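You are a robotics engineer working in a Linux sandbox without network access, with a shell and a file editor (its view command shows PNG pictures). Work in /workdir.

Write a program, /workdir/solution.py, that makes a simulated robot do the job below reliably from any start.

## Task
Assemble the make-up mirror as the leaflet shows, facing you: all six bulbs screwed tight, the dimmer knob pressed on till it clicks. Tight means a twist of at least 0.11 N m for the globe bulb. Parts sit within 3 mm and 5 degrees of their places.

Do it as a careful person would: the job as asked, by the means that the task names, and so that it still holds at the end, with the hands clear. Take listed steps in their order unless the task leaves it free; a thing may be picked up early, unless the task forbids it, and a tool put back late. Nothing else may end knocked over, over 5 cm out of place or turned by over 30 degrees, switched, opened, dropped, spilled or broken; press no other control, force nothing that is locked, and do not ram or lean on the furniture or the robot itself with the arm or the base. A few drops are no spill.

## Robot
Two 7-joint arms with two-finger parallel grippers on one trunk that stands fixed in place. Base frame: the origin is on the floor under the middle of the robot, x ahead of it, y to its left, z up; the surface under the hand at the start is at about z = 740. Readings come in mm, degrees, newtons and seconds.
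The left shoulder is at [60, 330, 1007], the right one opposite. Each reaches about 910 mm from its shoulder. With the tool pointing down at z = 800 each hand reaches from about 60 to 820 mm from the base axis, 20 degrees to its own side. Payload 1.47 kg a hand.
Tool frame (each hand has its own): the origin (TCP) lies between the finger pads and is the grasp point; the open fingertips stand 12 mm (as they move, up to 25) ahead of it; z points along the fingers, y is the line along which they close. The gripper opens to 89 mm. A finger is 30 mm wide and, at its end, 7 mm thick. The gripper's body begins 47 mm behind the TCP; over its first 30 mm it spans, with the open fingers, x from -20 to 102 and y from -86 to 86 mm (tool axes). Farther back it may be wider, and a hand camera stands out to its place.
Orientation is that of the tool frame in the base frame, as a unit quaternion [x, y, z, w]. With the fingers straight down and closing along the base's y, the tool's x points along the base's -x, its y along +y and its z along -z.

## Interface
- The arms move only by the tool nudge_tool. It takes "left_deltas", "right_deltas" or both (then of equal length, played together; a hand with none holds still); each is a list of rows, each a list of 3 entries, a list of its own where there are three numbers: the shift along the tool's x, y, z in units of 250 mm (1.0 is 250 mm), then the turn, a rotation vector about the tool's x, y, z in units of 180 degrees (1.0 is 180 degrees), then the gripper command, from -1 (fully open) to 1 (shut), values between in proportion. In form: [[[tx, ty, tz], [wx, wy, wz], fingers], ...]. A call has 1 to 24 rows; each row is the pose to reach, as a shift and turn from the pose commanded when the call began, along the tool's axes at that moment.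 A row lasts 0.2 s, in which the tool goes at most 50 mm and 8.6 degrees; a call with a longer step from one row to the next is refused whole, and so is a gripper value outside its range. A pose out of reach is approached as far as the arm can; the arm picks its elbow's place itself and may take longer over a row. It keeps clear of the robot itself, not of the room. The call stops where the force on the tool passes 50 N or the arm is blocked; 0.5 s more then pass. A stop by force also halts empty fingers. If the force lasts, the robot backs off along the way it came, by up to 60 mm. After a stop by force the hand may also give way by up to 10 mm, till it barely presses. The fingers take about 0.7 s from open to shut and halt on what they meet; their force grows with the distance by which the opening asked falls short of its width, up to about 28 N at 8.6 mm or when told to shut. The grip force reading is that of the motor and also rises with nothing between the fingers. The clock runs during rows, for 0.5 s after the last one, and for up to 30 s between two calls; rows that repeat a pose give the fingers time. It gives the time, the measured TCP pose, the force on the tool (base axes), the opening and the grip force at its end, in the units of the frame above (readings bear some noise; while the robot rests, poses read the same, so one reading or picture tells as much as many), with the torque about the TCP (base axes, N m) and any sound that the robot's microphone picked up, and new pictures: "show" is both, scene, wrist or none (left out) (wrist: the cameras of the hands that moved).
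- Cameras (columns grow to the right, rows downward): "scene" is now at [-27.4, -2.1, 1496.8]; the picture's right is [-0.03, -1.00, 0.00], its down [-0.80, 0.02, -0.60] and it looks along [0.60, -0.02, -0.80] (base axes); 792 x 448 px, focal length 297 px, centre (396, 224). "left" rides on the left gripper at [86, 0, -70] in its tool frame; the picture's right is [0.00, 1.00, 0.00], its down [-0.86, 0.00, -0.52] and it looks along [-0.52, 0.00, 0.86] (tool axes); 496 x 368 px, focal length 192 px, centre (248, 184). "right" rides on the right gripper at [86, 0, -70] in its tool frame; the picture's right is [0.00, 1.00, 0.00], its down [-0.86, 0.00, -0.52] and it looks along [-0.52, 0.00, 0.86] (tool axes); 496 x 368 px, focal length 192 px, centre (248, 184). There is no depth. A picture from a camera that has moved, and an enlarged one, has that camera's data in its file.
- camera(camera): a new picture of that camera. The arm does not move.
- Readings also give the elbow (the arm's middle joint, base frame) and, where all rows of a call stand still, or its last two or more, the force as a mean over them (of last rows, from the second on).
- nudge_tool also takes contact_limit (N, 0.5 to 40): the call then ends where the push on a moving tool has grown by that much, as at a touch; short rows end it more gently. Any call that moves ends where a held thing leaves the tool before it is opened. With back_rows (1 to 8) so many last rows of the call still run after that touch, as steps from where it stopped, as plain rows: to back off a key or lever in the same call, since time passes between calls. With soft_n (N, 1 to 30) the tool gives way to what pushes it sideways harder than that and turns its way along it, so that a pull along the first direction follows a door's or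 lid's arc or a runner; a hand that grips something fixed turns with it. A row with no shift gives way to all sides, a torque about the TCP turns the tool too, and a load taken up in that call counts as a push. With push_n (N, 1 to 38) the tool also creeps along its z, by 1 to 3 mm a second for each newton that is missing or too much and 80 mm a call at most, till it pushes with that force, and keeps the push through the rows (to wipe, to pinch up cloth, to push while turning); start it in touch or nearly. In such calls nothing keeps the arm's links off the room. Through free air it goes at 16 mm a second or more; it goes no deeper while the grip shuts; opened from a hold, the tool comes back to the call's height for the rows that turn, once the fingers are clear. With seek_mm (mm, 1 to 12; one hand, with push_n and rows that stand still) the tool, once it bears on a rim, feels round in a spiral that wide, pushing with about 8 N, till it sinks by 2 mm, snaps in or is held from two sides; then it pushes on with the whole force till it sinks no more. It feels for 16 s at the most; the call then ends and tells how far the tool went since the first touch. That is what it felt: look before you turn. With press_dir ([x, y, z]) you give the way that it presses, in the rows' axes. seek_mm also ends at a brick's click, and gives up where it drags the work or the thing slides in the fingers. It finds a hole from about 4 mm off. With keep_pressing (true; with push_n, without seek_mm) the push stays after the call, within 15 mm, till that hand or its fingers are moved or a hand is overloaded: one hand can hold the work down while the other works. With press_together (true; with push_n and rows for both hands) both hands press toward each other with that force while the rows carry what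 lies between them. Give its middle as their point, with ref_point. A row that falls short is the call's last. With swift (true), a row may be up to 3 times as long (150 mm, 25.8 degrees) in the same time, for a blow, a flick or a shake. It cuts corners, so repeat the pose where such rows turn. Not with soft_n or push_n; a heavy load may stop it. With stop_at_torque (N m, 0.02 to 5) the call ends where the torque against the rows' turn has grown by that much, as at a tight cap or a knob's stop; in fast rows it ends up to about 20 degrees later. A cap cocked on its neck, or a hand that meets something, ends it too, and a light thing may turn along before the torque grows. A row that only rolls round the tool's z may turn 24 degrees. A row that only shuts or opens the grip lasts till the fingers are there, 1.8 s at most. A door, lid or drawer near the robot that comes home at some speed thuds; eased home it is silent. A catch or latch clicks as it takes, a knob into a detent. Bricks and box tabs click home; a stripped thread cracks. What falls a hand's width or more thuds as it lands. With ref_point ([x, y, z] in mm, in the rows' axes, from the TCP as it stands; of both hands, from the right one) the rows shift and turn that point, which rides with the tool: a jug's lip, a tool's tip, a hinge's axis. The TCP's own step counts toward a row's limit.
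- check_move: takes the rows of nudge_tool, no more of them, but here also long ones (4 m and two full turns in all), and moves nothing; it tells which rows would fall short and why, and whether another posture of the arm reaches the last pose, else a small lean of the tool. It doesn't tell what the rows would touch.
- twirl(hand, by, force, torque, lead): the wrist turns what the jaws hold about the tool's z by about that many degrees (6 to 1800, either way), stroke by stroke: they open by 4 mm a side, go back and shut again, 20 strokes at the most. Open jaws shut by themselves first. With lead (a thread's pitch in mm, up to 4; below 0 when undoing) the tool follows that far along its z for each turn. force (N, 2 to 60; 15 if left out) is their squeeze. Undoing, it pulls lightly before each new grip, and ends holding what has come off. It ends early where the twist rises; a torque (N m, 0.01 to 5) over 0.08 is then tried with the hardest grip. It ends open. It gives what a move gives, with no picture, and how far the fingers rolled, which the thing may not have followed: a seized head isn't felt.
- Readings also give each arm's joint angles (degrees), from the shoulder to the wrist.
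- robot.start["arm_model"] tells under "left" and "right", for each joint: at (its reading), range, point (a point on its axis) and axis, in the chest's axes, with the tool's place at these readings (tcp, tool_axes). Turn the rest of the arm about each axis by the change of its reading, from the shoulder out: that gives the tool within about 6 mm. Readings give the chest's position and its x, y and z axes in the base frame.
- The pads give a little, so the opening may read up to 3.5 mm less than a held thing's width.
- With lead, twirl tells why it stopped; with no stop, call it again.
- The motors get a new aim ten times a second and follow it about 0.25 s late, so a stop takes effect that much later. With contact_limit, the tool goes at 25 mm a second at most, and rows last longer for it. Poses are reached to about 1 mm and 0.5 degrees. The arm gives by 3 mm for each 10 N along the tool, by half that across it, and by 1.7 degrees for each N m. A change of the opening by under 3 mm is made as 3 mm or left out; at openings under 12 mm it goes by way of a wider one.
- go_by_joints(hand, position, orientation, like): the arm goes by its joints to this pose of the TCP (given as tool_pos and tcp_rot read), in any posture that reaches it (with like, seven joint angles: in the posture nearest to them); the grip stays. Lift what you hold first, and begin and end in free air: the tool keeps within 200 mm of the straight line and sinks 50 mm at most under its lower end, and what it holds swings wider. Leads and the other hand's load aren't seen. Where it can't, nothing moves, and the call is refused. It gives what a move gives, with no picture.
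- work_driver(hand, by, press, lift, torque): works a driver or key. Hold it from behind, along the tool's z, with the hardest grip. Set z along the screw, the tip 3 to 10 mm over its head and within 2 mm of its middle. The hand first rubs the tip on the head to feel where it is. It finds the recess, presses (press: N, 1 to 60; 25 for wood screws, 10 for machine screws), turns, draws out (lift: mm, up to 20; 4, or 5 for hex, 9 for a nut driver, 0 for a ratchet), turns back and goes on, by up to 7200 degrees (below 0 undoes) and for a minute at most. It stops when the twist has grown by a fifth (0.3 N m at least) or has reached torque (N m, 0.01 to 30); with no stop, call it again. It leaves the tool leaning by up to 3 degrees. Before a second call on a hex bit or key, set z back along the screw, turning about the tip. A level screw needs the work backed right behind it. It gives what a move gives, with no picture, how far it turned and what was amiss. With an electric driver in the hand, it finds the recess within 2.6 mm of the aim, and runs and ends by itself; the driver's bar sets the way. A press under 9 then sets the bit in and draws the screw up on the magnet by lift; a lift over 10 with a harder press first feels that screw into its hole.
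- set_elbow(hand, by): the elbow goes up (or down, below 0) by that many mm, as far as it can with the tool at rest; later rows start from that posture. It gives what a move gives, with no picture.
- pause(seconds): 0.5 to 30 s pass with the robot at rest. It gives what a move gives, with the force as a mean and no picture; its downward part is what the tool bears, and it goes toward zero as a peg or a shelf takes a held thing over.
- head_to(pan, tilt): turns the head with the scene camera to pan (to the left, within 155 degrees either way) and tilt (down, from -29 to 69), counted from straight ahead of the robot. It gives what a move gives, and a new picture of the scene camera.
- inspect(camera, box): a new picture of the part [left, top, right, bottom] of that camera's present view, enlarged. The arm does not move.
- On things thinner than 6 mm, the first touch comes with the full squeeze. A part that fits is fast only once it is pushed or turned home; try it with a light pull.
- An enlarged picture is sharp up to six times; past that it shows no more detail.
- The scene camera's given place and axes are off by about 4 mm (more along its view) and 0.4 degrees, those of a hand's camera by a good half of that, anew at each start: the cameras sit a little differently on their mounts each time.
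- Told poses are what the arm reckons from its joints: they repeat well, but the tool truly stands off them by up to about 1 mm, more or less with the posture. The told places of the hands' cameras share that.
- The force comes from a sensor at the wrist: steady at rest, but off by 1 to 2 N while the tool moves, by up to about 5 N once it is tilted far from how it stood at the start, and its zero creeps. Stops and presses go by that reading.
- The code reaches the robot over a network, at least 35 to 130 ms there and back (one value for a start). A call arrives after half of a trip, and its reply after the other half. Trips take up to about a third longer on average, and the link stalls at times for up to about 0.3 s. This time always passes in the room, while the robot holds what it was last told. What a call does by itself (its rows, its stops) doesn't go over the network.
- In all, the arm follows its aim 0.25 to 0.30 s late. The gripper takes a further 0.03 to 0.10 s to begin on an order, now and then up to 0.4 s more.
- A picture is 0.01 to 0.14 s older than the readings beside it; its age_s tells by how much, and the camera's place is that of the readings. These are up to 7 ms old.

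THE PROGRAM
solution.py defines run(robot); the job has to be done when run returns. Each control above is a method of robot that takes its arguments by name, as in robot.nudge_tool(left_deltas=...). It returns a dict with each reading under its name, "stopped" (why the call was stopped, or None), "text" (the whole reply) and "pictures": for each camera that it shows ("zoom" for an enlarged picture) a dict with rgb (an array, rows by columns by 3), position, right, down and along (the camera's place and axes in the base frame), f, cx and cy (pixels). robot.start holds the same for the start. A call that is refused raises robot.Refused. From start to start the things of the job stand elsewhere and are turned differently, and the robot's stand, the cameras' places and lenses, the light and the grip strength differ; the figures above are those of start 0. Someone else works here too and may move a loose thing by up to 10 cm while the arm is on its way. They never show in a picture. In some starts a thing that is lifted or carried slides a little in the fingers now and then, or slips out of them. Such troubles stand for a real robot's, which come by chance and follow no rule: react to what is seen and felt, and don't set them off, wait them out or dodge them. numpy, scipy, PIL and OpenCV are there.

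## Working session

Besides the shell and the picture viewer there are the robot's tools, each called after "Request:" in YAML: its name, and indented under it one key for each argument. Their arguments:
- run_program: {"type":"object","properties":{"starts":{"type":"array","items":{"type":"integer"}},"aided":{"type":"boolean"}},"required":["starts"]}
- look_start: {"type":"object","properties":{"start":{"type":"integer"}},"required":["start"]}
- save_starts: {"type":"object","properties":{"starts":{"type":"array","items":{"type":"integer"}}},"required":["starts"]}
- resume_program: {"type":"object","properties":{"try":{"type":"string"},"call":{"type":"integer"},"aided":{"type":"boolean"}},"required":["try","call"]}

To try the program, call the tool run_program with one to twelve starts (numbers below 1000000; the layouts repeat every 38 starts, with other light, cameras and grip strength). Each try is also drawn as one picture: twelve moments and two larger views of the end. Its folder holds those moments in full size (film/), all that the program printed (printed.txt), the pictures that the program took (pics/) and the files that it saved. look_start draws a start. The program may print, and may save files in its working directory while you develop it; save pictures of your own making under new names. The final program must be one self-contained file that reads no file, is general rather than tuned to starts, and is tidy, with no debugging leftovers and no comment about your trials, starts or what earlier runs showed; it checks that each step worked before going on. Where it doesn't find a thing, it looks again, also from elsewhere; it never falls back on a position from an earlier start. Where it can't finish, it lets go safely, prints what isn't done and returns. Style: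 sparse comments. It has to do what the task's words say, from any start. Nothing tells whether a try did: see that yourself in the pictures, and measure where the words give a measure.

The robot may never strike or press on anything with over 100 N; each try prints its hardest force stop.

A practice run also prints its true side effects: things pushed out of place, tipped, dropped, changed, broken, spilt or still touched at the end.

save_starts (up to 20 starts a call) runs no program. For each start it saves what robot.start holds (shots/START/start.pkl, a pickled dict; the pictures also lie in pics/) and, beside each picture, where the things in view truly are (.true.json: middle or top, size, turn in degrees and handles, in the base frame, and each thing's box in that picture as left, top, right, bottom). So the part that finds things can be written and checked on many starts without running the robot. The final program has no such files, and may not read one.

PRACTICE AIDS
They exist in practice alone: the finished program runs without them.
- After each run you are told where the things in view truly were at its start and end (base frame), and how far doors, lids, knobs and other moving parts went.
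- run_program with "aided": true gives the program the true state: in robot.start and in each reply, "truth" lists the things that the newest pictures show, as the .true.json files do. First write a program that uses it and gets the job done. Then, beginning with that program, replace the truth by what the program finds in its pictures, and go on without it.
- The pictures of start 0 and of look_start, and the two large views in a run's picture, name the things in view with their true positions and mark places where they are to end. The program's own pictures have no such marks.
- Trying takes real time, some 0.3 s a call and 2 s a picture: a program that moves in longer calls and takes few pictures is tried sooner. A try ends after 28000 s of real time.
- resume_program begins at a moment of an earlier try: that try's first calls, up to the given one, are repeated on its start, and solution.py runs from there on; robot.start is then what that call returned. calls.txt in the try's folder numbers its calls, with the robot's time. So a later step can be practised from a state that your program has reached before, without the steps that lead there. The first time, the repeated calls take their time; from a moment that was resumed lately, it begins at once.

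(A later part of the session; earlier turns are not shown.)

```bash
cd /workdir && cat src/c_picture.py && cat dev/t43.py dev/ad.py dev/dbg.py dev/mk.sh dev/e16.py dev/e23.py
```

```text
# ---------------------------------------------------------------- pictures

# Weights on a picture's layers (light, red over blue, magenta over green) that tell a thing from its ground.
ANY, GOLD, PINK, WOOD = (0, 0, 0), (0, .6, -.5), (0, 0, 1), (0, 1, 0)
PALE, DARK, SHADE = (1, -.5, 0), (-.5, -1, 0), (-1, 0, 0)
LAYERS = np.float32([[1 / 3, 1, 1], [1 / 3, 0, -2], [1 / 3, -1, 1]])


def camera_pose(shot):
    return pose(shot['position'], np.array([shot['right'], shot['down'], shot['along']]).T)


class Picture:
    def __init__(self, shot, camera):
        self.camera, self.told = camera, camera_pose(shot)
        self.f, self.middle = shot['f'], np.array([shot['cx'], shot['cy']]) - .5
        self.colours = cv2.GaussianBlur(shot['rgb'].astype('f4'), (0, 0), .8) + 12
        self.layers = np.log(self.colours) @ LAYERS

    @property
    def pose(self):
        return self.told @ motion(self.camera.mount)

    def project(self, points, view=None):
        v = apply(inv(self.pose) if view is None else view, points)
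        return self.middle + self.f * v[..., :2] / np.maximum(v[..., 2:], 1)

    def shows(self, pixels):
        return ((pixels > 3) & (pixels < np.array(self.layers.shape[1::-1]) - 4)).all(-1)

    def at(self, pixels, plain=False):
        grid = np.ascontiguousarray(pixels, 'f4').reshape(len(pixels), -1, 2)
        source = self.colours if plain else self.layers
        values = cv2.remap(source, grid, None, cv2.INTER_LINEAR, borderMode=cv2.BORDER_REPLICATE)
        return values.reshape(*pixels.shape[:-1], 3)

    def edges_near(self, pixels, normals, kinds, window):
        """How far along each normal the best edge of its kind lies, and its strength."""
        s = np.arange(-window - 1.5, window + 1.6, .5)
        across, along = pixels[:, None] + normals[:, None] * s[:, None], normals[:, None, ::-1] * [1, -1]
        strips = sum(self.at(across + d * along, True) for d in (-1.5, 0, 1.5))
        strips = strips / strips.mean(1, keepdims=True) @ LAYERS
        strength, s = contrast(strips[:, :-4] - strips[:, 4:], kinds), s[2:-2]
        i = (np.tanh(strength / .6) * np.exp(-.5 * (s / window) ** 2))[:, 1:-1].argmax(1) + 1
        n = np.arange(len(i))
        for _ in range(2):
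            i = np.clip(i + np.sign(strength[n, i + 1] - strength[n, i - 1]).astype(int) *
                        (strength[n, i] < np.maximum(strength[n, i - 1], strength[n, i + 1])), 1, len(s) - 2)
        a, b, c = strength[n, i - 1], strength[n, i], strength[n, i + 1]
        return s[i] + .25 * np.clip((a - c) / np.minimum(a - 2 * b + c, -1e-6), -2, 2), b

    def scale(self, point):
        """Pixels to the mm at this point."""
        return self.f / max(apply(inv(self.pose), point)[2], 20)

    def on_plane(self, pixel, point, normal=Z):
        T = self.pose
        ray = T[:3, :3] @ np.r_[(pixel - self.middle) / self.f, 1]
        return T[:3, 3] + ray * ((point - T[:3, 3]) @ normal) / (ray @ normal)

    def from_above(self, centre, reach, cell):
        """The points of a level grid, what the picture shows there, and which of them it shows."""
        s = np.arange(-reach, reach + 1, cell)
        points = np.asarray(centre) + np.dstack([*np.meshgrid(s, s, indexing='ij'), np.zeros((len(s), len(s)))])
        pixels = self.project(points)
        return points, self.at(pixels), self.shows(pixels)

    def trace(self, edges, T):
        """Where a thing's edges fall: those in view, their pixels and their outward normals."""
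        view = inv(self.pose) @ T
        u, along, out = (self.project(edges[:, :3] + .1 * d, view) for d in (0, edges[:, 3:6], edges[:, 6:9]))
        normals = unit((along - u)[:, ::-1] * [1, -1])
        normals *= np.sign(((out - u) * normals).sum(1))[:, None]
        ok = self.shows(u)
        return edges[ok], u[ok], normals[ok]

    def eye(self, T):
        return apply(inv(T), self.pose[:3, 3])


class Camera:
    """A camera, with the correction found for how it sits on its mount."""

    def __init__(self, job, name, carrier):
        self.job, self.name, self.carrier = job, name, carrier
        self.lens = job.state['pictures'][name]
        self.size = np.array(self.lens['rgb'].shape[1::-1])
        self.offset = inv(carrier()) @ camera_pose(self.lens)
        self.mount = np.zeros(6)

    def pixels(self, points):
        v = apply(inv(self.carrier() @ self.offset), points)
        return [self.lens['cx'], self.lens['cy']] + self.lens['f'] * v[..., :2] / np.maximum(v[..., 2:], 20)

    def zoom(self, middle, half):
        middle = np.clip(middle, half, self.size - half)
        box = [int(round(b)) for b in np.r_[middle - half, middle + half]]
        return self.job.call('inspect', camera=self.name, box=box)['pictures']['zoom']

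    def look(self, points, margin):
        """A picture enlarged to show these points and so many mm round them."""
        u = self.pixels(np.reshape(points, (-1, 1, 3)) + margin * np.vstack([np.eye(3), -np.eye(3)])).reshape(-1, 2)
        u = np.clip(u, 0, self.size)
        part = np.clip((np.ptp(u, axis=0) / self.size).max(), 1 / 6, 1)
        return Picture(self.zoom((u.min(0) + u.max(0)) / 2, self.size * part / 2), self)

    def overview(self, points):
        """One sharp picture of these points, put together from four enlarged ones."""
        u = np.clip(self.pixels(points), 0, self.size)
        low, span = u.min(0), np.ptp(u, axis=0)
        half = self.size * min((span / self.size).max() / 4 + .005, .5)
        shots = [self.zoom(low + span * corner, half) for corner in ([.25, .25], [.75, .25], [.25, .75], [.75, .75])]
        f = shots[0]['f']
        k = f / self.lens['f']
        middle = ([self.lens['cx'], self.lens['cy']] - low) * k
        canvas = np.zeros((*(span[::-1] * k).astype(int), 3), np.uint8)
        for shot in shots:
            s = f / shot['f']
            place = np.c_[s * np.eye(2), middle - .5 - s * (np.array([shot['cx'], shot['cy']]) - .5)]
            cv2.warpAffine(np.ascontiguousarray(shot['rgb'], np.uint8), place, canvas.shape[1::-1], canvas,
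                           borderMode=cv2.BORDER_TRANSPARENT)
        return Picture({**shots[0], 'rgb': canvas, 'cx': middle[0], 'cy': middle[1]}, self)


# Edges are rows of: point, direction along the edge, direction out of the thing, layer weights.

def edge_rows(points, along, out, kind):
    points = np.asarray(points, float)
    return np.hstack([points, *(np.broadcast_to(v, points.shape) for v in (along, out, kind))])


def spokes(n):
    a = np.arange(n) * 2 * np.pi / n
    return np.c_[np.cos(a), np.sin(a), np.zeros(n)]


def line(a, b, out, kind, n=6):
    a, b = np.array(a, float), np.array(b, float)
    return edge_rows(a + (b - a) * np.linspace(.1, .9, n)[:, None], unit(b - a), out, kind)


def ring(centre, radius, kind, n=24, sense=1):
    out = spokes(n)
    return edge_rows(centre + radius * out, np.cross(Z, out), sense * out, kind)


def oblong(centre, half, kind, n=6):
    return np.vstack([line(centre + (out + side) * (*half, 0), centre + (out - side) * (*half, 0), out, kind, n)
                      for out, side in ((X, Y), (-X, Y), (Y, X), (-Y, X))])


def drum(eye, centre, radius, height, kind, n=24):
    """The outline of an upright cylinder whose top has this centre."""
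    top, foot = ring(centre, radius, kind, n), ring(centre - height * Z, radius, kind, n)
    facing = ((eye - top[:, :3]) * top[:, 6:9]).sum(1) > 0
    rows = [top[~facing], foot[facing]]
    off = (eye - centre) * [1, 1, 0]
    if norm(off) > 3 * radius and norm(off) * height > .3 * radius * abs(eye[2] - centre[2]):
        cos = radius / norm(off)
        for s in (1, -1):
            out = unit(off) * cos + s * np.cross(Z, unit(off)) * np.sqrt(1 - cos ** 2)
            rows.append(line(centre + radius * out, centre + radius * out - height * Z, out, kind, 3))
    return np.vstack(rows)


def block(eye, centre, half, kind, n=6, rounding=0):
    """The outline of a box."""
    centre, half, rows = np.array(centre, float), np.array(half, float), []
    for a, b, c in ((X, Y, Z), (Y, Z, X), (Z, X, Y)):
        for u, v in ((a, b), (a, -b), (-a, b), (-a, -b)):
            middle = centre + (u + v) * (half - rounding)
            if ((eye - middle) @ u > 0) != ((eye - middle) @ v > 0):
                out = unit(np.cross(c, eye - middle))
                out *= np.sign(out @ (u + v))
                middle += rounding * out
                count = max(2, int(n * (c @ half) / half.max()))
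                rows.append(line(middle - c * half, middle + c * half, out, kind, count))
    return np.vstack(rows)


def hoop(eye, centre, radius, thickness, kind, n=24):
    """Both outlines of a ring of round section."""
    rows = []
    for sense in (1, -1):
        e = ring(centre, radius, kind, n)
        out = unit(np.cross(e[:, 3:6], eye - e[:, :3]))
        out *= sense * np.sign((out * e[:, 6:9]).sum(1))[:, None]
        rows.append(edge_rows(e[:, :3] + thickness * out, e[:, 3:6], out, kind))
    return np.vstack(rows)


def ball(eye, radius, kind, n=32):
    view = pointing((0, 0, 0), eye, np.cross(eye, (.3, .5, .1)))
    sink = radius ** 2 / norm(eye)
    out = apply(view, spokes(n))
    return edge_rows(sink * unit(eye) + np.sqrt(radius ** 2 - sink ** 2) * out, np.cross(unit(eye), out), out, kind)


def contrast(difference, kinds):
    """How much a step in the layers, from outside to inside, looks like each edge."""
    kinds = kinds.reshape(len(kinds), *[1] * (difference.ndim - 2), 3).astype('f4')
    return np.where(kinds.any(-1), (difference * kinds).sum(-1), norm(difference * np.float32([1, .7, .5])))


def match(picture, outline, poses, reach, cell=2):
    """The best of these poses, each tried shifted in its own plane: (score from 0 to 1, pose)."""
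    score, found, moved = -1, poses[0], None
    k = picture.scale(poses[0][:3, 3])
    s = np.arange(-(reach // cell), reach // cell + 1) * cell * k
    shifts = np.dstack(np.meshgrid(s, s)).reshape(-1, 2).astype('f4')
    for T in poses:
        every = outline(picture.eye(T))
        edges, u, normals = picture.trace(every, T)
        if len(edges) < max(6, .4 * len(every)):
            continue
        step = max(1.5, .8 * cell * k) * normals
        inner, outer = (picture.at(p.astype('f4')[:, None] + shifts) for p in (u - step, u + step))
        scores = np.tanh(contrast(inner - outer, edges[:, 9:]) / .3).sum(0) / max(len(edges), .75 * len(every))
        if scores.max() > score:
            score, found, moved = scores.max(), T, shifts[scores.argmax()]
    if moved is None:
        return score, found
    point = picture.on_plane(picture.project(found[:3, 3]) + moved, found[:3, 3], found[:3, 2])
    return score, pose(point, found[:3, :3])


def evidence(picture, outline, T, blur=1):
    """How much more the picture speaks for a thing's edges than against them."""
    edges, u, normals = picture.trace(outline(picture.eye(T)), T)
    if not len(edges):
        return 0
    step = normals * max(1.5, blur * picture.scale(T[:3, 3]))
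    return (np.tanh(contrast(picture.at(u - step) - picture.at(u + step), edges[:, 9:]) / .25) - .4).sum()


def fit(pictures, outline, T, spread, slack=3., mount=None):
    """Refines a pose till the outline lies on the pictures' edges: (share of it that does, pose).

    spread holds the pose's doubt along and about its own axes; mount, if given, that of the camera's mount."""
    camera, share = pictures[0].camera, 0
    doubt = np.r_[spread, np.zeros(6) if mount is None else mount]
    free, values, first = np.flatnonzero(doubt), np.zeros(12), camera.mount
    for narrowing in (1, .8, .6, .4, .25, .15, 0, 0):
        now, hits = T @ motion(values[:6]), []
        rows = [np.c_[np.diag(1 / doubt[free]), -values[free] / doubt[free]]]
        for picture in pictures:
            edges, u, normals = picture.trace(outline(picture.eye(now)), now)
            if len(edges) < 6:
                continue
            k = picture.scale(now[:3, 3])
            close = max(1.2, .35 * k)
            window = max(2 * close, slack * narrowing * k)
            miss, strength = picture.edges_near(u, normals, edges[:, 9:], window)
            weight = np.clip(strength / .15 - .3, 0, 1) / (1 + (2.5 * miss / window) ** 2) / close
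            hits.append((np.abs(miss) < close) & (strength > .06))
            slopes = []
            for step in np.eye(12)[free] * .05:
                lens = picture.told @ motion(picture.camera.mount + step[6:] * (picture.camera is camera))
                view = inv(lens) @ T @ motion(values[:6] + step[:6])
                slopes.append(((picture.project(edges[:, :3], view) - u) * normals).sum(1) / .05)
            rows.append(np.column_stack(slopes + [miss]) * weight[:, None])
        if not hits:
            break
        rows = np.vstack(rows)
        values[free] += np.linalg.lstsq(rows[:, :-1], rows[:, -1], rcond=None)[0]
        camera.mount, share = first + values[6:], np.concatenate(hits).mean()
    return share, T @ motion(values[:6])


def blobs(picture, kind, radius, centre, reach, count):
    """Places on a level plane where the picture stands out from its surroundings."""
    cell = max(2, radius / 10)
    points, layers, seen = picture.from_above(centre, reach + 2 * radius, cell)
    value = layers @ np.float32(kind)
    value = cv2.GaussianBlur(value, (0, 0), .55 * radius / cell) - cv2.GaussianBlur(value, (0, 0), 1.3 * radius / cell)
    size = int(radius / cell) | 1
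    peaks = (value >= cv2.dilate(value, np.ones((size, size)))) & seen & (norm(points - centre) < reach) & (value > .02)
    return points[peaks][np.argsort(-value[peaks])][:count]
exec(open('/workdir/dev/ad.py').read()); exec(open('/workdir/dev/n1.py').read())
rng = np.random.default_rng(0)
for run, c, name, P, T in tumbled() + upright():
    r, h = ROUND[name][2:]; mid = apply(T, -h / 2 * Z); lean = angle(T[:3, 2], Z)
    floor = mid[2] - (r if 45 < lean < 135 else h / 2); t = time.process_time()
    A = attitudes(P, name, level(mid, floor) + rng.normal(0, 2, 3) * (1, 1, 0))
    extra = ''
    if name == 'knob':
        K = pointer_yaw(P, A[0][2]); extra = f"ptr {darkness(P, K, np.outer(np.linspace(4.5, 10, 12), Y), 2.2 * X):.2f}"
        for a in A[2:]:
            arc = ring(-7 * Z, 13, ANY, 48); arc = arc[arc[:, 6:9] @ unit(P.eye(a[2])) > .5, :3]
            extra += f" g {darkness(P, a[2], arc, 1. * Z):.2f}" if len(arc) else ' g -'
    else:
        extra = f"in {match(P, lambda e: ring(0 * Z, 24.2, ANY, 32), [A[0][2]], 0, 1)[0]:.2f} foot {match(P, lambda e: ring(-26 * Z, 19, ANY, 32), [A[1][2]], 0, 1)[0]:.2f}"
    print(run[-7:], c, name, f'{lean:3.0f}', *[f"{a[0]:.2f}/{a[1]:.2f}({angle(a[2][:3, 2], T[:3, 2]):.0f},{norm(apply(a[2], -h / 2 * Z) - mid):.1f})" for a in A], extra, f'{time.process_time() - t:.1f}s')
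"""data set of knob/dish close-ups: (run, call, name, picture, true pose)"""
exec(open('/workdir/dev/off.py').read())
import builtins, sys
exec(open('/workdir/dev/pc.py').read().split("if __name__")[0])
print = builtins.print
def tumbled(pattern='047_*', which=3):
    out = []
    for f in sorted(glob.glob(f'/workdir/runs/{pattern}/data.pkl')):
        run = f.split('/')[-2]; pm = picmap(run); j = load(run, 'ready')
        for d in pickle.load(open(f, 'rb')):
            P = Picture(s := shot(pm[d[which]]), getattr(j, d[6]).camera); P.rgb = s['rgb']
            out.append((run, d[which], d[0], P, d[4]))
    run = '046_start424'; pm = picmap(run); j = load(run, 'c115')
    for c in (121, 136, 147, 162, 176):
        P = Picture(s := shot(pm[c - 3 + which]), j.right.camera); P.rgb = s['rgb']; up = np.array([.99, -.1, 0])
        out.append((run, c, 'knob', P, pointing(np.array([501, 13, 773]) + 9 * up, up, Z)))
    return out
def upright(pattern='04[136]_*', which=3):
    out = []
    for f in sorted(glob.glob(f'/workdir/runs/{pattern}/log.txt')):
        run = f.split('/')[-2]; L = open(f).read().split('\n'); j = None
        for i, l in enumerate(L):
            m = re.match(r'>> install_(knob|dish)', l)
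            if not m or run == '046_start424' and i > 140: continue
            k = next(k for k in range(i, len(L)) if L[k].startswith('>> look_round')); side = L[k].split()[2]
            n = next((n for n in range(k, min(len(L), k + 40)) if L[n].startswith('>> take')), None)
            e = n and next((e for q in L[k:n] if (e := re.match(rf'\s+{m[1]} at \[(.*?)\] err \[(.*?)\].*#(\d+)', q))), None)
            if not e: continue
            if j is None: j = begin(Dummy(), sorted(glob.glob(f'/workdir/runs/{run}/state_c*.pkl'))[0]); pm = picmap(run)
            last = max(int(q[1:].split()[0]) for q in L[:n] if q.startswith('#')); c = last + 1
            while c + 1 in pm: c += 1
            c = c if which == 3 else last + 1
            P = Picture(s := shot(pm[c]), getattr(j, side).camera); P.rgb = s['rgb']
            out.append((run, c, m[1], P, shift(np.array(e[1].split(), float) - np.array(e[2].split(), float) + ROUND[m[1]][3] / 2 * Z)))
    return out


# ---- development only
import time as _time, pickle as _pickle, builtins as _b, os as _os, traceback as _tb
np.set_printoptions(precision=2, suppress=True, linewidth=200)
_LOG = None if _os.environ.get('FAKE') else open('log.txt', 'w')
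def print(*a, **k):
    if a and str(a[0]).startswith('Setback'):
        e = __import__('sys').exc_info()[1]
        if not isinstance(e, Trouble): _b.print('BUG', _tb.format_exc()[-900:], file=_LOG); _b.print('BUG', repr(e))
        _b.print(*a)
    _b.print(*a, **k, file=_LOG, flush=True)
def _f(v, d=1): return '[' + ' '.join(f'{x:.{d}f}' for x in v) + ']'
def _call(job, name, **k):
    try: r = getattr(job.robot, name)(**k)
    except job.robot.Refused as e: print('REFUSED', name, _f(k.get('like', []), 0), e); raise
    job.state = r = {**job.state, **r}; job.calls = getattr(job, 'calls', 0) + 1; job.snaps += 'heard: snap' in r['text']
    for t in r.get('truth') or []:
        if name in ('inspect', 'camera'): job.__dict__.setdefault('truths', []).append((job.calls, t))
    if name in ('inspect', 'camera'):
        if k['camera'] != 'scene' and name == 'inspect' and _os.environ.get('CAMLOG', ''):
            print('   cam', _f((inv(getattr(job, k['camera']).pose) @ camera_pose(r['pictures']['zoom']))[:3, 3], 2))
        return r
    h = k.get('hand') or ('left' if 'left_deltas' in k else 'right' if 'right_deltas' in k else getattr(job, '_h', 'left'))
    job._h = h
    extra = [l for l in r['text'].split('\n') if not l.startswith(('t:', 'left_', 'right_', 'chest', 'head pan', 'truth', 'left joints', 'right joints'))]
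    o = ' '.join(f'{a}={b}' for a, b in k.items() if a not in ('left_deltas', 'right_deltas', 'hand', 'position', 'orientation', 'like', 'press_dir', 'ref_point'))
    n = len(k.get(h + '_deltas', []))
    if 'like' in k: o += f"like={_f(k['like'], 0)} off={np.abs(np.array(k['like']) - r[h + '_joint angles']).max():.0f}"
    print(f"#{job.calls} t={r['t']} {name[:4]}{n or ''} {h[0].upper()} {o} p={_f(r[h+'_tool_pos'])} F={_f(r[h+'_contact_force'])} T={_f(r[h+'_torque'],2)} op={r[h+'_opening']} q={_f(r[h+'_joint angles'],0)}", ' | '.join(extra)[:300])
    return r
Bench.call = _call
def _wrap(cls, name, after=None, quiet=False):
    f = getattr(cls, name)
    def g(self, *a, **k):
        quiet or print(f'>> {name}', *[x.side if isinstance(x, Arm) else x for x in a if isinstance(x, (str, Arm))]); t = _time.process_time()
        try: r = f(self, *a, **k)
        except Trouble as e: print(f'!! {name}: {e}'); raise
        if after: after(self, r, *a)
        return r
    setattr(cls, name, g)
def tcentre(name, T):
    k = name.split()[0]
    return apply(T, {'bulb': (0, 0, 10.7), 'knob': (0, 0, -9), 'dish': (0, 0, -13), 'foot': (0, 0, 27), 'frame': (0, -31, 8), 'board': (0, 0, 2.5)}[k])
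def versus(job, name, T, tag=''):
    """compares a pose with the newest truth"""
    key = {'bulb': 'globe', 'frame': 'mirror frame'}.get(name.split()[0], name.split()[0]); c = tcentre(name, T)
    L = [(n, t) for n, t in getattr(job, 'truths', [])[-150:] if key in t['name']]
    if not L: return
    near = [(n, t) for n, t in L if norm(np.array(t['centre']) - c) < 25] or L
    n, t = max(near, key=lambda x: (x[0], -norm(np.array(x[1]['centre']) - c)))
    tilt = angle(T[:3, 2], -Z if key == 'globe' else Z)
    print(f"   {tag} {name} at {_f(c)} err {_f(c - t['centre'])} yaw {yaw_of(T):.1f}/{t['yaw']} tilt {tilt:.1f}/{t['tilt']} (#{n})")
def _places(job, r, *a):
    for n, T in job.places.items():
        if n.split()[0] in ('bulb', 'knob', 'dish', 'foot', 'frame') and n not in job.fitted and (not a or norm(T[:3, 3] - a[1]) < 150): versus(job, n, T)
_wrap(Bench, 'survey', _places); _wrap(Bench, 'look_round', _places)
_wrap(Bench, 'calibrate', lambda j, r, arm: (print('   mount', arm.camera.mount), versus(j, 'frame', j.places['frame'])))
_wrap(Bench, 'take', lambda j, r, arm, *a: print('   grasp', _f(inv(arm.grasp)[:3, 3]), 'axis', _f(arm.grasp[2, :3], 2), 'tool', _f(arm.pose[:3, 2], 2)))
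_wrap(Job, 'look_at_foot', lambda j, r, *a: versus(j, 'foot', r))
_wrap(Bench, 'check_hold', lambda j, r, arm, *a: (print('   grasp', _f(inv(arm.grasp)[:3, 3]), 'axis', _f(arm.grasp[2, :3], 2)), versus(j, arm.held, arm.load)))
for _n in ('stand_bulb', 'turn_foot', 'install_knob', 'press_knob', 'install_dish', 'install_frame', 'lay_frame', 'reseat_frame', 'raise_frame', 'hand_over', 'insert_frame', 'install_bulb', 'clear_hand', 'set_down', 'search'):
    if hasattr(Job, _n): _wrap(Job, _n)
def save(job, tag):
    S = {k: v for k, v in job.__dict__.items() if not callable(v) and k not in ('robot', 'left', 'right', 'arms', 'scene', 'room', 'truths', 'state')}
    D = dict(S=S, things=job.room.things, start=job.first, lens=job.scene.lens, smount=job.scene.mount, state={k: v for k, v in job.state.items() if k != 'pictures'},
             arms=[dict(mount=a.camera.mount, **{k: v for k, v in a.__dict__.items() if k not in ('job', 'room', 'chain', 'camera', 'other')}) for a in job.arms])
    S.pop('first'); _pickle.dump(D, open(f'state_{tag}.pkl', 'wb')); print(f'== saved {tag} at call {job.calls}')
def begin(robot, path=None):
    if not path:
        job = Job(robot); job.first = robot.start; return job
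    D = _pickle.load(open(path, 'rb')); now = robot.start
    class R:
        start, Refused = D['start'], robot.Refused
        def __getattr__(s, n): return getattr(robot, n)
    job = Job(R()); job.first = D['start']; job.state = {**D['state'], **now, 'pictures': {'scene': D['lens']}}
    job.scene = Camera(job, 'scene', lambda: np.eye(4)); job.scene.mount = D['smount']; job.__dict__.update(D['S']); job.room.things = D['things']
    for a, d in zip(job.arms, D['arms']): a.camera.mount = d.pop('mount'); a.__dict__.update(d)
    return job
def steps(job, *names):
    try:
        for n in names: getattr(job, n)(); save(job, n)
    except Exception:
        print(_tb.format_exc()[-700:]); _b.print('FAILED', _tb.format_exc()[-100:]); save(job, 'failed'); return True
def _show(name, f):
    def after(j, r, *a): print(f'   {name}:', f(j, r, *a))
    _wrap(Job, name, after, True)
_show('check_bulb', lambda j, r, arm: f"grasp {_f(inv(arm.grasp)[:3, 3], 2)} axis {_f(arm.grasp[2, :3], 3)}")
_show('see_socket', lambda j, r, arm, k: f"{k} {_f(r[:3, 3])} z {_f(r[:3, 2], 3)} vs seat {_f(apply(inv(j.places['foot'] @ SEATS['frame'] @ shift(SOCKETS[k])), r[:3, 3]))}")
_show('face_socket', lambda j, r, *a: r)
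_show('standing_out', lambda j, r, *a: f'{r:.1f}')
_show('start_thread', lambda j, r, *a: r)
_show('regrip', lambda j, r, arm, k, *a: f"idle {r:.3f} turned {j.turned[k]:.0f} at {_f(j.spot(lit(k)))}")
_show('tighten', lambda j, r, arm, k, *a: f"turned {j.turned[k]:.0f}")
_show('check_frame', lambda j, r, arm, *a: (versus(j, 'frame', r), f"grasp {_f(arm.grasp[:3, 3])} {_f(rotvec(arm.grasp))}")[1])
def _next(job, _f0=Job.next_step):
    step = _f0(job)
    if step and job.scene and hasattr(job, 'first'): save(job, f'c{job.calls}')
    if 'knob' in job.fitted: versus(job, 'knob', job.places['knob'])
    if getattr(job, 'until', None) and job.until(job): raise KeyboardInterrupt
    return step
Job.next_step = _next
def go(job, until=None):
    job.until = until
    try:
        job.work(); job.finish()
    except KeyboardInterrupt: pass
    except Exception:
        print(_tb.format_exc()[-1200:]); _b.print('CRASH', _tb.format_exc()[-150:]); save(job, 'failed')
    _b.print('setbacks', job.setbacks, 'fitted', len(job.fitted), 'tight', len(job.tight), 'cpu', int(_time.process_time()))
_show('frame_lean', lambda j, r: (versus(j, 'frame', j.places['foot'] @ SEATS['frame']), versus(j, 'foot', j.places['foot']), f'{r:.2f}')[2])
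_wrap(Job, 'right_frame')
cd /workdir; cat src/*.py dev/dbg.py dev/$1.py > solution.py; python3 -c "import ast;ast.parse(open('solution.py').read())"
def run(robot):
    go(begin(robot))
def run(robot):
    job = begin(robot, '/workdir/runs/043_start398/state_c115.pkl'); job.calls = 139
    for a in job.arms: a.width = a.opening
    job.survey()
    go(job, lambda j: 'dish' in j.fitted)
```

```bash
cd /workdir && sed -n 1,420p src/b_arm.py
```

```text
# ---------------------------------------------------------------- the room and the arms

PARKED = np.radians([-8, -42, 0, 130, 0, 92, 0])
LENS = np.array([86., 0, -70])


def tip_depth(width):
    return np.interp(width, [0, 18, 48, 70, 89], [24, 25, 23, 18.5, 12])


def hand_balls(width):
    """Spheres (x, y, z, radius) in the tool frame that stand for the hand."""
    tip, half = tip_depth(width), width / 2
    knuckle = np.array([np.interp(width, [18, 48, 89], v) for v in ([50, 62, 76], [-46, -54, -68])])
    root = np.array([half + 12, tip - 48])
    finger = [(x, half + 3.5, tip - 3.5, 3.6) for x in (-12, -4, 4, 12)]
    finger += [(x, half + 6.5, tip - back, 6.6) for x in (-9.5, 0, 9.5) for back in (15, 27, 39)]
    finger += [(x, half + 2, tip - back, 2) for x in (-14, 14) for back in (10, 20, 30, 40)]
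    finger += [(0, *(root + (knuckle - root) * s), 12) for s in (0, .5, 1)]
    finger += [(0, 50, -80, 14), (4, 28, -71, 25), (4, 24, -105, 30)]
    finger += [(x, y, -52, 5) for x in (-16, 24) for y in (7, 21)]
    body = [(4, 0, -71, 25), (0, 0, -135, 42), (90, 0, -80, 21), (60, 0, -100, 20), (-42, 0, -100, 20)]
    return np.array(finger + [(x, -y, z, r) for x, y, z, r in finger] + body)


def alike(A, B):
    return (np.abs(A - B)[:3] < (.3, .3, .3, 90)).all()


def as_balls(shape):
    rows = []
    for T, half, rounding in shape:
        half = (half[0], *half)[-3:]
        r = min(half)
        ticks = [np.linspace(r - h, h - r, 1 + int(np.ceil((h - r) / 14))) for h in half]
        rows += [(*p, r + rounding) for p in apply(T, np.stack(np.meshgrid(*ticks), -1).reshape(-1, 3))]
    return np.array(rows)


class Room:
    """Named obstacles, each a list of (pose, half sizes, rounding): boxes or, with two sizes, cylinders."""

    def __init__(self, things):
        self.things = things

    def clearance(self, centres, radii, skip=(), extra=()):
        """The smallest gap between each set of spheres and the obstacles."""
        gap = np.full(centres.shape[:-2], 200.0)
        points = centres.reshape(-1, 3).astype('f4')
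        if not len(points):
            return gap
        low, high = points.min(0) - 150, points.max(0) + 150
        boxes = [b for name, bs in self.things.items() if name not in skip for b in bs]
        for T, half, radius in boxes + list(extra):
            span = np.abs(T[:3, :3]) @ (half[0], *half)[-3:] + radius
            if np.any(T[:3, 3] + span < low) or np.any(T[:3, 3] - span > high):
                continue
            B = inv(T).astype('f4')
            d = np.abs(B[:3, :3] @ points.T + B[:3, 3:])
            d = (d if len(half) == 3 else np.stack([np.hypot(d[0], d[1]), d[2]])) - np.array(half, 'f4')[:, None]
            d = np.sqrt((np.maximum(d, 0) ** 2).sum(0)) + np.minimum(d.max(0), 0)
            gap = np.minimum(gap, (d.reshape(centres.shape[:-1]) - radii).min(-1) - radius)
        return gap

    def hand_clearance(self, poses, balls, skip=()):
        poses = np.asarray(poses)
        centres = balls[:, :3] @ np.swapaxes(poses[..., :3, :3], -1, -2) + poses[..., None, :3, 3]
        return self.clearance(centres, balls[:, 3], skip)


class Chain:
    """Kinematics of one arm, for many postures at once."""

    RADII = np.array([70, 62, 60, 58, 58, 58, 55, 50, 48, 46, 46, 46, 45, 44, 42])

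    def __init__(self, model, chest):
        self.zero, self.limits = np.radians(model['at']), np.radians(model['range'])
        self.points = apply(chest, model['point'])
        self.axes = unit(model['axis']) @ chest[:3, :3].T
        self.tool = chest @ pose(model['tcp'], Rotation.from_matrix(np.array(model['tool_axes']).T).as_matrix())
        self.skew = np.array([np.cross(np.eye(3), a) for a in self.axes])
        self.skew2 = self.skew @ self.skew

    def forward(self, q):
        n = len(q)
        R, t = np.tile(np.eye(3), (n, 1, 1)), np.zeros((n, 3))
        points, axes = np.empty((n, 7, 3)), np.empty((n, 7, 3))
        sin, cos = np.sin(q - self.zero)[..., None, None], np.cos(q - self.zero)[..., None, None]
        for i in range(7):
            points[:, i], axes[:, i] = R @ self.points[i] + t, R @ self.axes[i]
            R = R @ (np.eye(3) + sin[:, i] * self.skew[i] + (1 - cos[:, i]) * self.skew2[i])
            t = points[:, i] - R @ self.points[i]
        T = np.zeros((n, 4, 4))
        T[:, :3, :3], T[:, :3, 3], T[:, 3, 3] = R, t, 1
        return T @ self.tool, points, axes

    def step(self, q, goal, damping=1e-5):
        T, points, axes = self.forward(q)
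        J = np.concatenate([np.cross(axes, T[:, None, :3, 3] - points) / 1000, axes], 2)
        E = goal[..., :3, :3] @ T[:, :3, :3].transpose(0, 2, 1)
        w = (E[:, [2, 0, 1], [1, 2, 0]] - E[:, [1, 2, 0], [2, 0, 1]]) / 2
        w = unit(w) * np.arctan2(norm(w), (np.trace(E, axis1=1, axis2=2) - 1) / 2)[:, None]
        e = np.c_[(goal[..., :3, 3] - T[:, :3, 3]) / 1000, w]
        dq = (J @ np.linalg.solve(J.transpose(0, 2, 1) @ J + damping * np.eye(6), e[..., None]))[..., 0]
        dq /= np.maximum(1, np.abs(dq).max(1, keepdims=True) / .5)
        return q + dq, norm(e * [1000, 1000, 1000, 100, 100, 100])

    def margin(self, q):
        room = np.degrees(np.minimum(q - self.limits[:, 0], self.limits[:, 1] - q))
        room[..., 3] = np.minimum(room[..., 3], np.degrees(q[..., 3]) - 28)
        return room.min(-1)

    def solve(self, goal, seeds):
        q = seeds
        for i in range(24):
            q, error = self.step(q, goal, 1e-3 if i < 14 else 1e-6)
        q = wrap(q, 2 * np.pi)
        return q[(error < .2) & (self.margin(q) > 0)]

    def follow(self, q, poses):
        """Postures that the arm passes along these poses, and the worst miss."""
        path, worst = [q], np.zeros(len(q))
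        for T in poses:
            for _ in range(3):
                q, error = self.step(q, T)
            path.append(q)
            worst = np.maximum(worst, error)
        return np.stack(path, 1), worst

    def links(self, q):
        """Tool poses and the centres of spheres that stand for the arm."""
        T, p, a = self.forward(q.reshape(-1, 7))
        shoulder, upper, elbow, wrist, flange, z = p[:, 1], p[:, 2], p[:, 3], p[:, 4], p[:, 6], T[:, :3, 2]
        fore = a[:, 4] * np.sign(((elbow - wrist) * a[:, 4]).sum(1))[:, None]
        centres = np.stack([shoulder, shoulder * .67 + upper * .33, shoulder * .33 + upper * .67,
                            upper * .5 + elbow * .5, elbow + 45 * a[:, 3], elbow - 45 * a[:, 3],
                            wrist + 280 * fore, wrist + 200 * fore, wrist + 120 * fore, wrist + 50 * fore,
                            wrist + 40 * a[:, 5], wrist - 40 * a[:, 5],
                            flange - 105 * z, flange - 65 * z, flange - 25 * z], 1)
        return T.reshape(*q.shape[:-1], 4, 4), centres.reshape(*q.shape[:-1], -1, 3)


class Arm:
    """One arm with its hand and camera."""

    def __init__(self, job, side):
        self.job, self.side, self.room = job, side, job.room
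        self.sign = 1 if side == 'left' else -1
        start = job.robot.start
        self.chain = Chain(start['arm_model'][side], pose(start['chest position'], np.array(start['chest axes']).T))
        self.width = self.reading('opening')
        self.held, self.grasp, self.source, self.vain = None, np.eye(4), None, []
        rotation = Rotation.from_quat(self.reading('tcp_rot'))
        self.bias = start['pictures'][side]['position'] - self.reading('tool_pos') - rotation.apply(LENS)
        self.camera = Camera(job, side, lambda: self.pose)
        self.other, self.rng = None, np.random.default_rng(0)

    def reading(self, name):
        return np.array(self.job.state[f'{self.side}_{name}'], float)

    @property
    def pose(self):
        return pose(self.reading('tool_pos') + self.bias, Rotation.from_quat(self.reading('tcp_rot')).as_matrix())

    @property
    def joints(self):
        return np.radians(self.reading('joint angles'))

    @property
    def opening(self):
        return float(self.reading('opening'))

    @property
    def twist(self):
        return self.reading('torque') @ self.pose[:3, 2]

    @property
    def parked(self):
        return np.abs(self.joints - PARKED).max() < .3

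    def balls(self, width=None):
        width = max(self.width, self.opening) if width is None else width
        if not self.held:
            return hand_balls(width)
        load = as_balls(SHAPES[self.held.split()[0]])
        return np.vstack([hand_balls(width), np.c_[apply(inv(self.grasp), load[:, :3]), load[:, 3]]])

    @property
    def load(self):
        """The pose of the held thing."""
        return self.pose @ inv(self.grasp)

    def strain(self, poses):
        """A rough cost for poses near the end of the arm's reach."""
        poses = np.asarray(poses)
        stretch = norm(poses[..., :3, 3] - 269 * poses[..., :3, 2] - self.chain.points[1])
        return np.where(stretch > 725, np.inf, (np.maximum(0, stretch - 620) + np.maximum(0, 300 - stretch)) / 25)

    def as_obstacle(self):
        T, centres = self.chain.links(self.joints)
        hand = [(T @ shift(0, 0, -70), (20, 70, 45), 15), (T @ shift(70, 0, -85), (15, 0, 0), 22),
                (T @ shift(0, 0, -5), (10, self.opening / 2 + 8, 22), 7)]
        return [(shift(c), (0, 0, 0), r) for c, r in zip(centres, Chain.RADII)] + hand

    def gaps(self, q, skip=(), width=None):
        """Clearance of the arm's links and of the hand in these postures."""
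        T, centres = self.chain.links(q)
        balls, other = self.balls(width), self.other.as_obstacle()
        hand = balls[:, :3] @ np.swapaxes(T[..., :3, :3], -1, -2) + T[..., None, :3, 3]
        base = [(shift(*self.chain.points[0, :2], 850), (0, 0, 160), 75)]
        arm = np.minimum(self.room.clearance(centres[..., 1:, :], Chain.RADII[1:], (), other),
                         self.room.clearance(centres[..., 8:, :], Chain.RADII[8:], self.room.things, base))
        return arm, self.room.clearance(hand, balls[:, 3], skip, other + base)

    # -- plain moves

    def rows(self, steps, **options):
        fingers = float(np.clip(1 - 2 * self.width / 89, -1, 1))
        rows = [[(S[:3, 3] / 250).tolist(), (rotvec(S) / 180).tolist(), fingers] for S in steps]
        stopped = self.job.call('nudge_tool', **{f'{self.side}_deltas': rows}, **options)['stopped']
        if stopped and 'left the tool' in stopped:
            raise Slipped('a thing slipped out of the fingers')
        return stopped

    def move(self, *poses, step=45, swing=8, settle=0, width=None, **options):
        """Goes along straight lines; tells whether a touch stopped it."""
        self.width = self.width if width is None else width
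        path = between([self.pose, *poses], step, swing)
        path += path[-1:] * settle
        while path:
            back = inv(self.pose)
            if self.rows([back @ T for T in path[:24]], **options):
                if not options:
                    raise Trouble('the arm was stopped')
                return True
            if 'out of reach' in self.job.state['text']:
                raise Trouble('a pose was out of reach')
            path = path[24:]
        return False

    def roll(self, degrees, advance=0., pace=22, axis=np.eye(4), **options):
        """Rolls the hand about the z of a pose in its own frame; tells whether something stopped it."""
        n = max(1, int(np.ceil(abs(degrees) / pace)))
        step = axis @ shift(0, 0, advance / n) @ turn(Z, degrees / n) @ inv(axis)
        for count in map(len, np.array_split(range(n), -(-n // 23))):
            if self.rows([np.linalg.matrix_power(step, min(i + 1, count)) for i in range(count + 1)], **options):
                return True
        return False

    def press(self, way, force, rows=2, **options):
        self.rows([np.eye(4)] * rows, push_n=force, press_dir=(way @ self.pose[:3, :3]).tolist(), **options)

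    def insert(self, goal, way, short, step=2):
        """Carries the held thing to a pose, feeling for the hole if it stops short; tells whether it got there."""
        def left():
            return (goal - self.load)[:3, 3] @ way

        self.move(goal @ self.grasp, step=step, settle=1, contact_limit=2.5)
        for seek in (False, True):
            if seek and left() > short:
                self.press(way, 5, seek_mm=4)
            before = np.inf
            while short < left() < before - 1.5:
                before = left()
                self.press(way, 5, 4)
        return left() <= short

    def grip(self, width):
        self.width = width
        self.rows([np.eye(4)])
        return self.opening

    # -- planned moves

    def rate(self, paths, misses, skip, width):
        """A cost in seconds for how cramped each joint path is."""
        cost = np.full(len(paths), np.inf)
        margin = self.chain.margin(paths).min(1)
        pace = np.degrees(np.abs(np.diff(paths, axis=1)).max((1, 2), initial=0))
        ok = (misses < .5) & (margin > 3) & (pace < 25)
        if ok.any():
            arm, hand = self.gaps(paths[ok], skip, width)
            arm = arm.min(1)
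            flipped = np.maximum(0, np.abs(paths[ok, -1, 4]) - 1.7) + np.maximum(0, .3 - paths[ok, -1, 5])
            flipped += 3 * np.maximum(0, paths[ok, :, 3].max(1) - 2.6)
            cost[ok] = (np.maximum(0, 18 - margin[ok]) ** 2 * .04 + np.maximum(0, 60 - arm) ** 2 * .004
                        + np.maximum(0, pace[ok] - 10) * .4 + 2.5 * flipped
                        + np.where((arm < 13) | (hand[:, 0] < 2), np.inf, 0))
        return cost

    def postures(self, poses, skip=(), width=None, count=48):
        """Postures at the first pose from which the arm can follow the rest, with costs."""
        low, high = [-110, -50, -150, 40, -170, -60, -170], [110, 90, 150, 150, 170, 150, 170]
        seeds = np.radians(self.rng.uniform(low, high, (count, 7)))
        seeds[:count // 4] = self.joints + self.rng.normal(0, .3, (count // 4, 7))
        q = self.chain.solve(poses[0], seeds)
        if not len(q):
            return q, np.zeros(0)
        cost = self.rate(*self.chain.follow(q, between(poses, 30, 8)), skip, width)
        return q[np.isfinite(cost)], cost[np.isfinite(cost)]

    def passable(self, a, b, skip):
        """Whether going by the joints from postures a to b stays well clear."""
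        s = np.linspace(0, 1, int(np.clip(np.abs(b - a).max() / .12, 8, 30)))
        paths = a[:, None] + (b - a)[:, None] * s[:, None]
        p = self.chain.forward(paths.reshape(-1, 7))[0][:, :3, 3].reshape(len(a), -1, 3)
        chord = p[:, :1] + (p[:, -1:] - p[:, :1]) * s[:, None]
        ok = (norm(p - chord).max(1) < 170) & (p[..., 2].min(1) > p[:, [0, -1], 2].min(1) - 35)
        if ok.any():
            gone = norm(np.diff(p[ok], axis=1, prepend=p[ok, :1])).cumsum(1) / 4
            clear = np.ones(ok.sum(), bool)
            for gap in self.gaps(paths[ok], skip):
                need = np.minimum(30, np.minimum(gap[:, :1] + gone, gap[:, -1:] + gone[:, -1:] - gone) - 4)
                clear &= (gap >= need).all(1)
            ok[ok] = clear
        return ok

    def route(self, goals, costs, skip=()):
        """Grows two trees of free moves till they meet: gives the cost, the goal's index and the postures to go by."""
        def seconds(a, b):
            return 1 + np.degrees(np.abs(a - b).max(-1)) / 50

        rng = self.rng
        trees, tried = ([(0, 0, [self.joints])], [(c, i, [q]) for i, (c, q) in enumerate(zip(costs, goals))]), set()
        for _ in range(9):
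            tips = [np.array([way[-1] for _, _, way in tree]) for tree in trees]
            total = np.add.outer(*[[c for c, _, _ in tree] for tree in trees]) + seconds(tips[0][:, None], tips[1])
            pairs = [p for p in zip(*np.unravel_index(np.argsort(total, None), total.shape)) if p not in tried][:60]
            tried.update(pairs)
            for a, b in (np.transpose(pairs[n:n + 12]) for n in range(0, len(pairs), 12)):
                for k in np.flatnonzero(self.passable(tips[0][a], tips[1][b], skip)):
                    return total[a[k], b[k]], trees[1][b[k]][1], trees[0][a[k]][2][1:] + trees[1][b[k]][2][::-1]
            for tree, own, others in zip(trees, tips, tips[::-1]):
                parents, aims = rng.integers(len(own), size=150), others[rng.integers(len(others), size=150)]
                q = own[parents] + (aims - own[parents]) * rng.uniform(0, .6, (150, 1))
                q += rng.normal(0, 1, q.shape) * rng.choice([.12, .25, .5], (150, 1))
                sound = (self.chain.margin(q) > 6) & (q[:, 5] > np.minimum(.2, own[parents, 5] - .2))
                gap = np.where(sound, np.minimum(*self.gaps(q, skip)), 0)
                keep = np.flatnonzero(gap > 45)[:40]
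                for k in keep[self.passable(own[parents[keep]], q[keep], skip)][:16] if len(keep) else ():
                    cost, index, way = tree[parents[k]]
                    tree.append((cost + seconds(way[-1], q[k]), index, way + [q[k]]))
        return np.inf, 0, None

    def straight(self, poses, skip, width):
        """The cost of going on to these poses along straight lines from where the arm is."""
        lead = between([self.pose, poses[0]], 30, 8)
        path, miss = self.chain.follow(self.joints[None], lead + between(poses, 30, 8))
        gap = self.gaps(path[0, :len(lead) + 1], skip)[1]
        if gap.min() < min(20, gap[0] - 3, gap[-1] - 3):
            return np.inf
        return self.rate(path[:, 1:], miss, skip, width)[0] + .17 * len(lead)

    def plan(self, options, skip=(), width=None):
        """Picks among (cost, poses), shunning where it has just failed: gives the index and the postures to go by."""
        options = [(cost + 8 * sum(alike(poses[0], T) for T in self.vain), poses) for cost, poses in options]
        order = sorted((i for i, o in enumerate(options) if np.isfinite(o[0])), key=lambda i: options[i][0])
        order = order[:30] + order[30::1 + len(order) // 50]
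        for count in (48, 200):
            goals, choice, usable = [], (np.inf, 0, []), 0
            for i in order:
                base, poses = options[i]
                if usable >= 3 and base > min(choice[0], *(g[0] + 2 for g in goals)) - 1 or usable >= 12:
                    break
                q, cost = self.postures(poses, skip, width, count)
                if len(q):
                    cost, far = base + cost, np.degrees(np.abs(q - self.joints).max(1)) / 50
                    goals += [(cost[k], i, q[k], far[k]) for k in np.argsort(cost + far)[:4]]
                    choice, usable = min(choice, (base + self.straight(poses, skip, width), i, [])), usable + 1
            goals = sorted((g for g in goals if g[0] + g[3] + 1 < choice[0]), key=lambda g: g[0] + g[3])[:8]
            if goals:
                cost, k, way = self.route([g[2] for g in goals], [g[0] for g in goals], skip)
                choice = (cost, goals[k][1], way) if cost < choice[0] else choice
            if np.isfinite(choice[0]):
                return choice[1:]
        raise Cramped(f'the {self.side} arm finds no way there')

    def reach(self, options, skip=(), width=None, step=45):
        """Goes to the first pose of the best option and gives that option's index."""
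        for _ in range(3):
            index, way = self.plan(options, skip, width)
            if self.go(way):
                if not way or width not in (None, self.width):
                    self.move(options[index][1][0], step=step, width=width, settle=1)
                return index
        raise Trouble(f'the {self.side} arm does not keep to its way')

    def go(self, way):
        """Goes by the joints through these postures, in short legs; tells whether the arm kept to them."""
        for goal in way:
            poses = self.chain.forward(np.linspace(self.joints, goal, 9))[0]
            swing = norm(rotvec(inv(poses[:-1]) @ poses[1:])).sum()
            length = norm(np.diff(poses[:, :3, 3], axis=0)).sum()
            legs = 1 + int(max(np.degrees(np.abs(goal - self.joints).max()) / 40, swing / 36, length / 200))
            for q in np.linspace(self.joints, goal, legs + 1)[1:]:
                T, centres = self.chain.links(q)
                try:
                    stopped = self.job.call('go_by_joints', hand=self.side, position=T[:3, 3].tolist(),
                                            orientation=Rotation.from_matrix(T[:3, :3]).as_quat().tolist(),
                                            like=np.degrees(q).tolist())['stopped']
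                except self.job.robot.Refused:
                    return False
                if stopped:
                    raise (Slipped if 'left the tool' in stopped else Trouble)(stopped)
                if norm(self.chain.links(self.joints)[1] - centres).max() > 45:
                    return False
        return True

    def park(self):
        """Draws the arm back beside the table, out of the scene camera's view."""
        for _ in range(3):
            way = [] if self.parked else self.route([PARKED], [0])[2]
            if way is not None and self.go(way):
                return
        raise Trouble(f'the {self.side} arm finds no way back')

    def travel(self, *poses, **options):
        self.reach([(0, poses)], **options)
```

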